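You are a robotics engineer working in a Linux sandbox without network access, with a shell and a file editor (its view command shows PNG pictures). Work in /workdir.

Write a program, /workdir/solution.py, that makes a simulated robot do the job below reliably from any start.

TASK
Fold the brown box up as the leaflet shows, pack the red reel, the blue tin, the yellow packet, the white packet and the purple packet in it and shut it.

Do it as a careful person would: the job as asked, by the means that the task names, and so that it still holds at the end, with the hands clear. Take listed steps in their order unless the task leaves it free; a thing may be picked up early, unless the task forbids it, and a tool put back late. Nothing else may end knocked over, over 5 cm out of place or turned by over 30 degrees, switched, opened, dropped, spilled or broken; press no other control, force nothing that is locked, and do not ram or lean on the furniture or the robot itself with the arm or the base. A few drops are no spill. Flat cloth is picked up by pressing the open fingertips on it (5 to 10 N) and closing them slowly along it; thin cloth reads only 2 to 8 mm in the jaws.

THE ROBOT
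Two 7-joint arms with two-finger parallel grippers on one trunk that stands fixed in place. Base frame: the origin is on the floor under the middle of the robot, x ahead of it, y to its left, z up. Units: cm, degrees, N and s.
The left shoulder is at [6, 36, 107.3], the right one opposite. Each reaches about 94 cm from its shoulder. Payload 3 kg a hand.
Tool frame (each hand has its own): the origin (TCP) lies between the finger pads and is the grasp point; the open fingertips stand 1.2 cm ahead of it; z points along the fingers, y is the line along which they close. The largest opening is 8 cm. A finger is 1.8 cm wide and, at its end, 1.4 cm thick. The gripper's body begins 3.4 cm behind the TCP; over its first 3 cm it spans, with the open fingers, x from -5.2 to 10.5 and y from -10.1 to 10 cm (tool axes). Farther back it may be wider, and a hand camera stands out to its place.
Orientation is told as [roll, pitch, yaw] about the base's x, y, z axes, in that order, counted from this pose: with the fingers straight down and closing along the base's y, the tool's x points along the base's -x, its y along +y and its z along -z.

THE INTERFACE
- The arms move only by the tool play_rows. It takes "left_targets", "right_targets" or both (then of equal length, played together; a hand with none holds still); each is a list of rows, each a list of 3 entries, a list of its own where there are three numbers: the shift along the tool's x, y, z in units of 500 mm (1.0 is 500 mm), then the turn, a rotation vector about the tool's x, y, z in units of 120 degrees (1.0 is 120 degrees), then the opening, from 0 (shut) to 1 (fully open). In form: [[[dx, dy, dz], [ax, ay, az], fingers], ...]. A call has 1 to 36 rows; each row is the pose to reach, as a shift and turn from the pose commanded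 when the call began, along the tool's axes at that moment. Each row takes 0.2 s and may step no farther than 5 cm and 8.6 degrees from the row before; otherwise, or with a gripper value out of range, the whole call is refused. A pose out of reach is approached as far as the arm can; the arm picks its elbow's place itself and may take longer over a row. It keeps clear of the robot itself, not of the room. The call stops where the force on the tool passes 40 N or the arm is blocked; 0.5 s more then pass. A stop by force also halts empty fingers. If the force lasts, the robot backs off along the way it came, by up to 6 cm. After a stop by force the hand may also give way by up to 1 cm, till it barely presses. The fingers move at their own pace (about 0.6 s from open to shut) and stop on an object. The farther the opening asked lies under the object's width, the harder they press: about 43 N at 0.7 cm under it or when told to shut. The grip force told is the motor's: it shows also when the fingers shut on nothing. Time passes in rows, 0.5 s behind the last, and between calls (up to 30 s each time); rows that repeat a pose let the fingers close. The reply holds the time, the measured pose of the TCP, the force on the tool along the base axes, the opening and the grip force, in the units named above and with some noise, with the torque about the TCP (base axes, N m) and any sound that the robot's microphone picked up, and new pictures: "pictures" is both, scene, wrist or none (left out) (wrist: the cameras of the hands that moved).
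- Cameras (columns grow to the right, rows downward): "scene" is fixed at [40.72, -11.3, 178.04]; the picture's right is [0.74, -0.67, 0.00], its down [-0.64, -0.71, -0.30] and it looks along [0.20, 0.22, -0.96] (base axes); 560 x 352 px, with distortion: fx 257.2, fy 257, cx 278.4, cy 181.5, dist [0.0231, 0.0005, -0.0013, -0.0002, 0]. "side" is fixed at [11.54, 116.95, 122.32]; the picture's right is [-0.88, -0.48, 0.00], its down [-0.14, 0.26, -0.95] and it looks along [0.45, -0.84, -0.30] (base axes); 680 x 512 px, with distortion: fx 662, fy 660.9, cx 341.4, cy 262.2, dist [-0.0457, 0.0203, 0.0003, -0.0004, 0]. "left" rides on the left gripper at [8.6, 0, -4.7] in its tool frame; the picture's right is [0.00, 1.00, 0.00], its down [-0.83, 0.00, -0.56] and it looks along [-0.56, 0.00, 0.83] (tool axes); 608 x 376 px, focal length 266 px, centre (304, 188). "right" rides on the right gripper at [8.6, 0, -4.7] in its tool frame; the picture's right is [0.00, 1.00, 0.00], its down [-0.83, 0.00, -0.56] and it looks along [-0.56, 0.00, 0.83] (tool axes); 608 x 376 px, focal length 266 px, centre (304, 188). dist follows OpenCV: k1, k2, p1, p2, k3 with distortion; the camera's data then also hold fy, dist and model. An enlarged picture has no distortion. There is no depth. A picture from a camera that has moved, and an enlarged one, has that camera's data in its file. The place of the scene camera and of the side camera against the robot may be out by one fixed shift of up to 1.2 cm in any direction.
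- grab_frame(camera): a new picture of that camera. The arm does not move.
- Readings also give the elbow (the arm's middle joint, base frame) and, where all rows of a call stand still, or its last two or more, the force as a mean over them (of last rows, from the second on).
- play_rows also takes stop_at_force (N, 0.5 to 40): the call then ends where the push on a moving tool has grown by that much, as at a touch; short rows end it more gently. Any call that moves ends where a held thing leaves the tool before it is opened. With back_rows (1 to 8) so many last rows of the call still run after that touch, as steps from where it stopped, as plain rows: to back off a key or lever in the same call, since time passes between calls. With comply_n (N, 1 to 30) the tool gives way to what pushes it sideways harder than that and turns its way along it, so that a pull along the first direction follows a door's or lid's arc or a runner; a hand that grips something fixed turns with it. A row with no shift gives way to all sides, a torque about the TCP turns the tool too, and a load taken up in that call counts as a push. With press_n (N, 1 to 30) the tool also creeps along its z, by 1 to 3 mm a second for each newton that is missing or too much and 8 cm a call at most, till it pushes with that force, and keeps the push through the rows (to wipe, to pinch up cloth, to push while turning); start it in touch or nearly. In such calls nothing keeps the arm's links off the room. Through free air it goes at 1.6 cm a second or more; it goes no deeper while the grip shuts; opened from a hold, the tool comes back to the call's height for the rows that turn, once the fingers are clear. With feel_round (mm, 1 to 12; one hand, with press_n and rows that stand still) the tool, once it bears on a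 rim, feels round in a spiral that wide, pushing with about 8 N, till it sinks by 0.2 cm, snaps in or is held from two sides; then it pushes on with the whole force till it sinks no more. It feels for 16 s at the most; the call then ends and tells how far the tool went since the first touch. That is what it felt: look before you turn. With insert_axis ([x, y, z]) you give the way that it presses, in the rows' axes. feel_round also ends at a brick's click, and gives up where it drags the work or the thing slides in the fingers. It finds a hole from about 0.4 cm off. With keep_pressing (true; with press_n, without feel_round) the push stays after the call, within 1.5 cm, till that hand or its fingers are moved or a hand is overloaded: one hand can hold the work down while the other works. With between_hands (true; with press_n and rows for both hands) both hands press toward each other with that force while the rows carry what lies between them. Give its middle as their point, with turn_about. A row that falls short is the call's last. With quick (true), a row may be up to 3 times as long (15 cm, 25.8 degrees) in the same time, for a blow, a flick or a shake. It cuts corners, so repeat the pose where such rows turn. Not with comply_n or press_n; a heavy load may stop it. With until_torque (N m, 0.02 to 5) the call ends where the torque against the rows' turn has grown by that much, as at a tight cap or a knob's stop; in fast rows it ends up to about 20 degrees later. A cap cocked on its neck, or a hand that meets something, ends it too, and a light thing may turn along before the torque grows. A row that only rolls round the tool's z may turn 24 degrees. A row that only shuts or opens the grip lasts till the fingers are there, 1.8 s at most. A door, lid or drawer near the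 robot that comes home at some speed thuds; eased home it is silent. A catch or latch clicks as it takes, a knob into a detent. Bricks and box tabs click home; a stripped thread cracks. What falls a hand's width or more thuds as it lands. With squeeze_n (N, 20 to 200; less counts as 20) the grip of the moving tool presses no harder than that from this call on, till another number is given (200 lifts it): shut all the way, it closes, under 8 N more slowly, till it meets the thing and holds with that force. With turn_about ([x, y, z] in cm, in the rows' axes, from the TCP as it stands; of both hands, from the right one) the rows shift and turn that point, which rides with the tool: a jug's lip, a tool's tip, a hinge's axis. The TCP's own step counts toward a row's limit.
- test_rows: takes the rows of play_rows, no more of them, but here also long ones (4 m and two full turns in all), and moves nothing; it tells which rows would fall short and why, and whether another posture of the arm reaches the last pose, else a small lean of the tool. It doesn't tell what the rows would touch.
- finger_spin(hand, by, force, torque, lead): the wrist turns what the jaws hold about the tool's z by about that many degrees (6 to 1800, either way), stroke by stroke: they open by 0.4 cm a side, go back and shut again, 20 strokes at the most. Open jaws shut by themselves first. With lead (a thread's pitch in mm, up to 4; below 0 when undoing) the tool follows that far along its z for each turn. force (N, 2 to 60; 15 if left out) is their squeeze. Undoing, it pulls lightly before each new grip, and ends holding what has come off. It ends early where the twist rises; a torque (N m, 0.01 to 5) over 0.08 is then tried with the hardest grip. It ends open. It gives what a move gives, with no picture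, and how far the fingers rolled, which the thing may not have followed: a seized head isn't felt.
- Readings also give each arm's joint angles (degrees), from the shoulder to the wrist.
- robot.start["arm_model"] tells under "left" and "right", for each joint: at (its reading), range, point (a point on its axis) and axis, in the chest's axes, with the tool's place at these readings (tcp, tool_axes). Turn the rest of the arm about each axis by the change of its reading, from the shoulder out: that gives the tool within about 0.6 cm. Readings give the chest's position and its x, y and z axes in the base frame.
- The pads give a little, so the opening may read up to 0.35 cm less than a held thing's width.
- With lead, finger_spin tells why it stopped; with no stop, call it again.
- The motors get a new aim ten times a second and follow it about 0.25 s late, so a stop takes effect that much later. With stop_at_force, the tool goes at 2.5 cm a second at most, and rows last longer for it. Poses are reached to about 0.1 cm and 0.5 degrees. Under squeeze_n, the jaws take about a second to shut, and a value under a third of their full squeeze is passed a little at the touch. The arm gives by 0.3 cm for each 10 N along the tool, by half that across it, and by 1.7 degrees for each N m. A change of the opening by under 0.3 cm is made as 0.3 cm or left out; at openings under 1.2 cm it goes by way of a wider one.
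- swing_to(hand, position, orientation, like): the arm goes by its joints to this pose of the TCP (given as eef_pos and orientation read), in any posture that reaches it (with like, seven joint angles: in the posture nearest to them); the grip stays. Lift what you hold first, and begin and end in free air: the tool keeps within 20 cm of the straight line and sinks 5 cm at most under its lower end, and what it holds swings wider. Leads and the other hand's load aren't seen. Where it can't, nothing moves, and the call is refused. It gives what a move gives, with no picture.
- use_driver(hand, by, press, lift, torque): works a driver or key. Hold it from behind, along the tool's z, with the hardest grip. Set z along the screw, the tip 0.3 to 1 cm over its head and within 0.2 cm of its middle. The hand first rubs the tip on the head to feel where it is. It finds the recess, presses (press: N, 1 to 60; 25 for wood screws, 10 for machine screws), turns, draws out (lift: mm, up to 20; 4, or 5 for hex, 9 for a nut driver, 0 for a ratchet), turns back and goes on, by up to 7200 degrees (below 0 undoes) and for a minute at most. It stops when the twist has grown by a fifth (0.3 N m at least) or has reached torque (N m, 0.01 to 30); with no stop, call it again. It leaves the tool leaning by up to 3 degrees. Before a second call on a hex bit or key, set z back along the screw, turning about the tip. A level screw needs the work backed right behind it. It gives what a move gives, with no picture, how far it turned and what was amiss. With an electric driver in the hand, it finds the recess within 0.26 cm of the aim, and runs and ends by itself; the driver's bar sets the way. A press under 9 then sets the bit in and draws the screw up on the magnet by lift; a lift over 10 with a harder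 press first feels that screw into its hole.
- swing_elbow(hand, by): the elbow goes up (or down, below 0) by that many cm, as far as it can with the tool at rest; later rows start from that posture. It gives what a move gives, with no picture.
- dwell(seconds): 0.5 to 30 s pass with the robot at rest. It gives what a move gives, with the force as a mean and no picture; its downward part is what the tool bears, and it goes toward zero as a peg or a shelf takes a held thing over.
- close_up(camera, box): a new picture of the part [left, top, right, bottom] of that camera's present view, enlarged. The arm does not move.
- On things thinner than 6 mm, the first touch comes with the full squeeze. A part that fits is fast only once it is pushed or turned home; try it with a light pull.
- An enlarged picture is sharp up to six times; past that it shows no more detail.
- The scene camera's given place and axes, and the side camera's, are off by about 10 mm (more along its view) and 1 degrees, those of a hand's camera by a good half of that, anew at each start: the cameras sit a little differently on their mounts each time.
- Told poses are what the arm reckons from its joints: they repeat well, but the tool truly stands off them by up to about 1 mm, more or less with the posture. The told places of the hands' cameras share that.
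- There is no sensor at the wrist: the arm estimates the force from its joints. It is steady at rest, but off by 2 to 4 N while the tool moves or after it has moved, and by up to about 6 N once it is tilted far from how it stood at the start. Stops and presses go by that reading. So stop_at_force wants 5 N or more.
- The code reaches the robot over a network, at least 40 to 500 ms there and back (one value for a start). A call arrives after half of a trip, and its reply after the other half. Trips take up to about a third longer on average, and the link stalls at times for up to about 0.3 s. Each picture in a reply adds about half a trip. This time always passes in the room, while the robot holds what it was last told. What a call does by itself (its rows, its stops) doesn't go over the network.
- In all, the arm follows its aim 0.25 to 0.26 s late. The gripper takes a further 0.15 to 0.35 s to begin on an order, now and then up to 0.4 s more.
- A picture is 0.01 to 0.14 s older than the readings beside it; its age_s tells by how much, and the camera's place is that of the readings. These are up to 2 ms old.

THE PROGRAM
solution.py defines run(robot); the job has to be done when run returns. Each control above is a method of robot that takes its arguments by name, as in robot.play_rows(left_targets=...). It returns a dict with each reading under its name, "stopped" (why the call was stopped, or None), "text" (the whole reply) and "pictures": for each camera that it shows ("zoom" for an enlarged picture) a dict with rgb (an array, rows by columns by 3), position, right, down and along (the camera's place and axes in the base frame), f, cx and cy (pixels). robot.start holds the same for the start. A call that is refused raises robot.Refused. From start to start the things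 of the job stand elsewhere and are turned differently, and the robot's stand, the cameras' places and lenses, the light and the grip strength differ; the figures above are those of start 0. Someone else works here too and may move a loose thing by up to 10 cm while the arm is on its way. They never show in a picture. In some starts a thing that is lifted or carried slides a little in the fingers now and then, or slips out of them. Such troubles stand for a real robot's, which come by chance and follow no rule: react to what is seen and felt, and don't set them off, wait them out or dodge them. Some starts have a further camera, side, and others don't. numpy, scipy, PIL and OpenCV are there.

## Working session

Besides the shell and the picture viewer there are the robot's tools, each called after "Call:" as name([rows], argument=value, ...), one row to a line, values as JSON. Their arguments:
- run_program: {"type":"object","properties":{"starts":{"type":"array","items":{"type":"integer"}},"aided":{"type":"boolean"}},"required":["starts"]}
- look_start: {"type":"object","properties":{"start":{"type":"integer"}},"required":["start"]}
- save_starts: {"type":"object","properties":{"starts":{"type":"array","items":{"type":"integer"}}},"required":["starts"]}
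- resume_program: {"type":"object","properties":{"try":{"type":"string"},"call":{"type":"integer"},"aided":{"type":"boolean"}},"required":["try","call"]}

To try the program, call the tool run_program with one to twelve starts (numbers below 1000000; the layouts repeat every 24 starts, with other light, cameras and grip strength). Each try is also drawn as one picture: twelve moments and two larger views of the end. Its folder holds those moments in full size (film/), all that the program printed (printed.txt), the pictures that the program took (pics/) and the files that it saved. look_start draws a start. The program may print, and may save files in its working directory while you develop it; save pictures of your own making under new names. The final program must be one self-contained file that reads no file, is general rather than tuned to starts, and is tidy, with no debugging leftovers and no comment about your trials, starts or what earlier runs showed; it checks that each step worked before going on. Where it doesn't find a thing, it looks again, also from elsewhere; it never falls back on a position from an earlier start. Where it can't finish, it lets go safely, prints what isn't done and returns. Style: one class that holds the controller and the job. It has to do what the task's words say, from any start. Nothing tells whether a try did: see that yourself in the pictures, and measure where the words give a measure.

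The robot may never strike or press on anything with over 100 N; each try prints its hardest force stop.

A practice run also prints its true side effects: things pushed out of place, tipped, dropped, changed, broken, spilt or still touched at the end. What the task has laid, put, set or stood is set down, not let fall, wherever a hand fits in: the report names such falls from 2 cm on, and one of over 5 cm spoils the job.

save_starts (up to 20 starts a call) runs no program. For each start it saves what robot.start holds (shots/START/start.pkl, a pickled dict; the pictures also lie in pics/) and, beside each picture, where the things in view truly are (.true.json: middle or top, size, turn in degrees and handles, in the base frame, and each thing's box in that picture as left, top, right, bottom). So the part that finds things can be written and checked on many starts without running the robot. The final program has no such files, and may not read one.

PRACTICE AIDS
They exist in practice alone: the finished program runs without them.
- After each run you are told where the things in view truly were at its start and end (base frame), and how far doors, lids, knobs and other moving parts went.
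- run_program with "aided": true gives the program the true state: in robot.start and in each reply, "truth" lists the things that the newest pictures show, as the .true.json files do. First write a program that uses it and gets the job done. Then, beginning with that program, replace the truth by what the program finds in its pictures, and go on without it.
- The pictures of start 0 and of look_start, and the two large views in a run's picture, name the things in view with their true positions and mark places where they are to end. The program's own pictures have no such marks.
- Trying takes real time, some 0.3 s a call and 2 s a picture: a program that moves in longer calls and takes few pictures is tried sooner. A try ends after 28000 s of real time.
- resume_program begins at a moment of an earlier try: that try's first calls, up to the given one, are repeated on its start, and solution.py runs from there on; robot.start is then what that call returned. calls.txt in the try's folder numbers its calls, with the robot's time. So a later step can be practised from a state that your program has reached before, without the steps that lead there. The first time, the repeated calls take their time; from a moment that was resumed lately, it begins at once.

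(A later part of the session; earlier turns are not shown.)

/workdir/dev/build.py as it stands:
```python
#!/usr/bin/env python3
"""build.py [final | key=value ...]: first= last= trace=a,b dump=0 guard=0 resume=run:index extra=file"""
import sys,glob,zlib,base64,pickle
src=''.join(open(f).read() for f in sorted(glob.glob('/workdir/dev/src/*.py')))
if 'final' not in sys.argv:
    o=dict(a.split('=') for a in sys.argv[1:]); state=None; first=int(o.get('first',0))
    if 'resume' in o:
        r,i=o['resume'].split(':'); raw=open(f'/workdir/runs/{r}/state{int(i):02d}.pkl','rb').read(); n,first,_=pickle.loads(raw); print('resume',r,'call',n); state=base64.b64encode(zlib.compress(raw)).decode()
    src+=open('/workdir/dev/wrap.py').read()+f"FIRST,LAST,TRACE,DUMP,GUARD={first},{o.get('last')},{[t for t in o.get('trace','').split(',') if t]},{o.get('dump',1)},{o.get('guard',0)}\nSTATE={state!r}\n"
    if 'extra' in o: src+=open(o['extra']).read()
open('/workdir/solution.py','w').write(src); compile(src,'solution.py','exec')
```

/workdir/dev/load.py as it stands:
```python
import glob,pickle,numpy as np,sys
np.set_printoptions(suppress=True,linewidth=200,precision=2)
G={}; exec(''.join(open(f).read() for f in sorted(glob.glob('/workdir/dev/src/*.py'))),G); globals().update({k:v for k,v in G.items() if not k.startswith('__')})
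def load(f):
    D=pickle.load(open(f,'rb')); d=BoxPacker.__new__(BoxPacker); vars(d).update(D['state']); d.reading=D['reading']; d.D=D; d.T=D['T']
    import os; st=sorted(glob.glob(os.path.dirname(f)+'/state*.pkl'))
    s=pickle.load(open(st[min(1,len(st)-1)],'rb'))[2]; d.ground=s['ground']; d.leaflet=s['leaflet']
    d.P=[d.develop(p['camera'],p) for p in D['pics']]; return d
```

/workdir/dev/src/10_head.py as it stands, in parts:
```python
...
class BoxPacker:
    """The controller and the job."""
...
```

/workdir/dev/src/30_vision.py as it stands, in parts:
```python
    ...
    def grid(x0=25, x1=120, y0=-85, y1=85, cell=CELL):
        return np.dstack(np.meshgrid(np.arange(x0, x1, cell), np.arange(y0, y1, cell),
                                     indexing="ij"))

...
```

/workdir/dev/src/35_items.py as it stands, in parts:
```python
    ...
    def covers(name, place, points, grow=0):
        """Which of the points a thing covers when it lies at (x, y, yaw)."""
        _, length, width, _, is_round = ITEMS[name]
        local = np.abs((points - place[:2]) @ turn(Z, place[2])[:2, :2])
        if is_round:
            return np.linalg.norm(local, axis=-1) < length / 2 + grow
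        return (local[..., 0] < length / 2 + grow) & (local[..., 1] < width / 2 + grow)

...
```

```bash
cd /workdir && for s in 48 49 51 53 56 59; do echo "# $s"; sed -n '1,/== 2 /p' runs/077_start$s/log.txt | grep -v "look \|feel_table" | cut -c1-150 | tail -7; done; cat > /tmp/t4.py <<'EOF'
import sys; sys.path.insert(0,'/workdir/dev')
from load import *
ims=[]
for r in sorted(glob.glob('/workdir/runs/07[3567]_start*/')):
    try: st=pickle.load(open(r+'/state01.pkl','rb'))[2]
    except Exception: continue
    g=BoxPacker.grid(); im=np.dstack([st['leaflet']*255,st['ground']*120,st['ground']*0]).astype(np.uint8).copy()
    for n,p in st['items'].items(): im[BoxPacker.covers(n,p,g)]=255
    im=cv2.resize(im[::-1,::-1],None,fx=.4,fy=.4,interpolation=cv2.INTER_AREA); cv2.putText(im,r[-3:-1],(2,14),0,.5,(255,255,0)); ims.append(im)
while len(ims)%5: ims.append(ims[0]*0)
cv2.imwrite('/tmp/in.png',np.vstack([np.hstack(ims[i:i+5]) for i in range(0,len(ims),5)])[...,::-1])
EOF
python3 /tmp/t4.py
```

```text
# 48
   w[ 72. -34. 105.] b[70. 47.  0.] p[ 60. -32.  15.] y[90. 45.  0.] r[63. 38.  0.]
== 1 lay the blank out (call 22, t 41)
   #25 home_in purple packet True [ 60.4  -32.25  20.  ] [60.4, -32.3, 74.9] 20.0 0
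   #30 slide purple packet True [ 61.07 -40.58  20.  ] [61.1, -40.6, 74.9] 20.0 0
   #53 home_in yellow packet True [ 90.15  44.65 176.  ] [90.2, 44.8, 74.9] -4.0 0
   #59 slide yellow packet True [ 80.92  35.22 176.  ] [80.9, 35.4, 74.9] -4.0 0
== 2 fold the far side (call 63, t 147)
# 49
   #25 home_in yellow packet True [ 74.05  18.85 110.  ] [74.1, 18.8, 74.9] 111.0 0
   #30 slide yellow packet True [ 78.38  21.42 112.  ] [78.4, 21.4, 74.9] 111.0 0
   #33 home_in blue tin True [56.85 18.6   0.  ] [56.8, 18.6, 74.9] 160.0 0
   #39 slide blue tin True [65.72 33.83  0.  ] [65.6, 33.8, 74.9] 161.0 0
   #51 home_in purple packet True [ 78.55 -60.85  28.  ] [78.6, -60.8, 74.9] 29.0 0
   #56 slide purple packet True [ 76.22 -60.75  28.  ] [76.2, -60.7, 74.9] 29.0 0
== 2 fold the far side (call 60, t 156)
# 51
   #25 home_in purple packet True [ 67.75 -23.5    8.  ] [67.7, -23.5, 74.9] -171.0 0
   #30 slide purple packet True [ 72.98 -28.73   8.  ] [73.0, -28.7, 74.9] -172.0 0
   #44 home_in yellow packet True [83.7 41.9 64. ] [83.8, 41.9, 74.9] -116.0 0
   #49 slide yellow packet True [89.77 36.17 70.  ] [90.0, 36.1, 74.9] -115.0 0
   #52 home_in yellow packet True [89.87 36.07 66.  ] [90.0, 36.1, 74.9] -115.0 0
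   #58 slide yellow packet True [80.53 28.17 64.  ] [80.7, 28.1, 74.9] -115.0 0
== 2 fold the far side (call 62, t 134)
# 53
   w[ 74. -56.  45.] b[85. 24.  0.] p[ 61. -58.  75.] y[54. 34. 15.] r[76. 19.  0.]
== 1 lay the blank out (call 22, t 38)
   #34 home_in yellow packet True [54.5 33.5 16. ] [54.5, 33.5, 74.9] 17.0 0
   #39 slide yellow packet True [53.93 38.73 18.  ] [53.9, 38.7, 74.9] 18.0 0
   #42 home_in blue tin True [85.35 23.4   0.  ] [85.2, 23.4, 74.9] -127.0 0
   #47 slide blue tin True [80.92 27.63  0.  ] [80.8, 27.6, 74.9] -127.0 0
== 2 fold the far side (call 51, t 106)
# 56
   w[ 54. -22.  30.] b[72. 31.  0.] y[ 80.  28. 120.] p[ 60. -38. 135.] r[61. 34.  0.]
== 1 lay the blank out (call 22, t 39)
   #25 home_in purple packet True [ 59.4 -37.5 130. ] [59.4, -37.6, 74.9] -49.0 0
   #30 slide purple packet True [ 61.07 -40.83 130.  ] [61.1, -40.9, 74.9] -49.0 0
   #33 home_in white packet True [ 53.6 -22.   24. ] [53.6, -22.0, 74.8] -155.0 0
   #40 slide white packet True [ 53.83 -47.13  24.  ] [53.9, -47.1, 74.8] -156.0 0
== 2 fold the far side (call 64, t 140)
# 59
   w[ 73. -29.  60.] y[ 85.  42. 105.] b[51. 50.  0.] p[ 55. -42.   0.] r[71. 39.  0.]
== 1 lay the blank out (call 22, t 43)
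   #43 home_in yellow packet True [ 84.75  42.5  102.  ] [84.8, 42.5, 74.9] 101.0 0
   #48 slide yellow packet True [ 80.52  43.07 102.  ] [80.5, 43.1, 74.9] 101.0 0
   #51 home_in purple packet True [ 55.1 -41.6   6. ] [55.2, -41.6, 74.9] 6.0 0
   #56 slide purple packet True [ 54.43 -46.83   4.  ] [54.5, -46.9, 74.9] 3.0 0
== 2 fold the far side (call 60, t 137)
```

View /tmp/in.png

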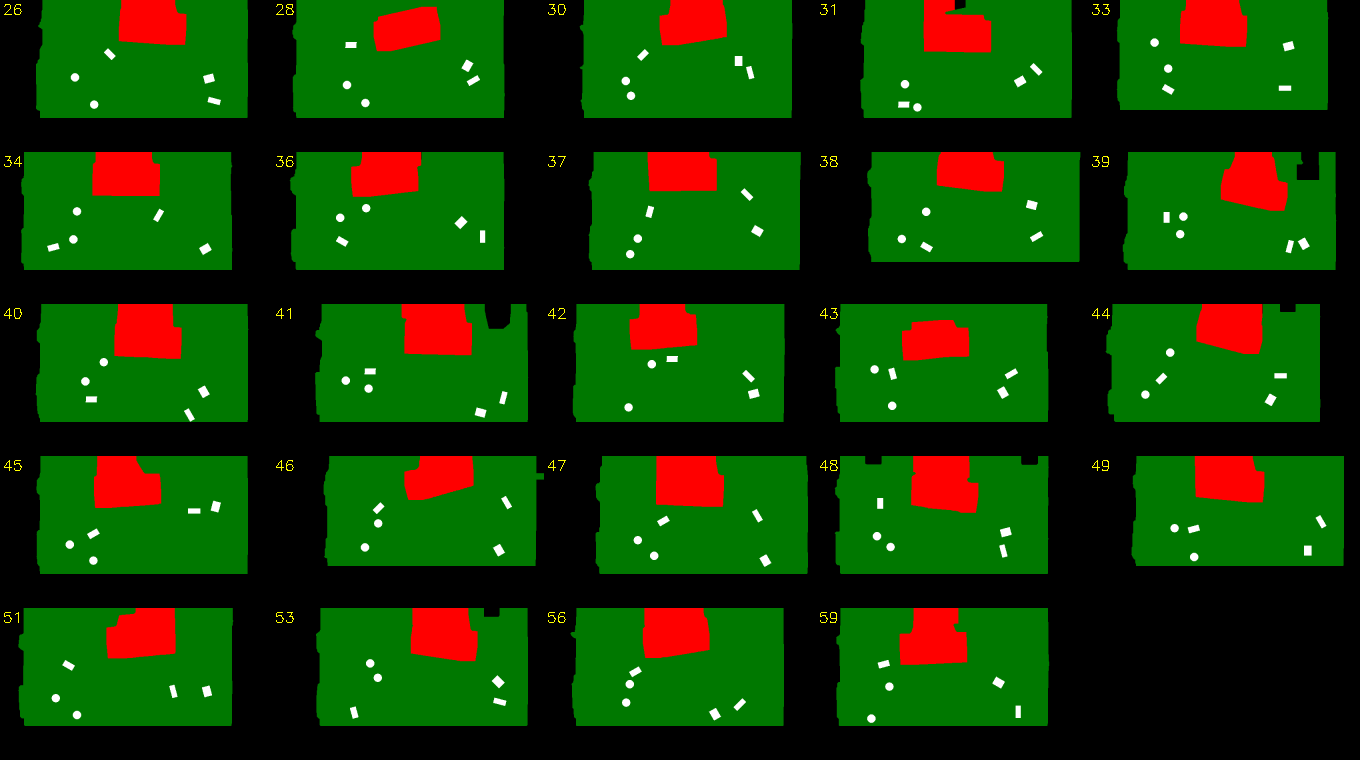

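```bash
cd /workdir && python3 dev/build.py dump=1 && tail -3 solution.py | cut -c1-200; df -h /workdir | tail -1
```

```text
MAIN=lambda d:d.work()
FIRST,LAST,TRACE,DUMP,GUARD=0,None,[],1,0
STATE=None
/dev/vda        252G  8.8G   73G  11% /
```

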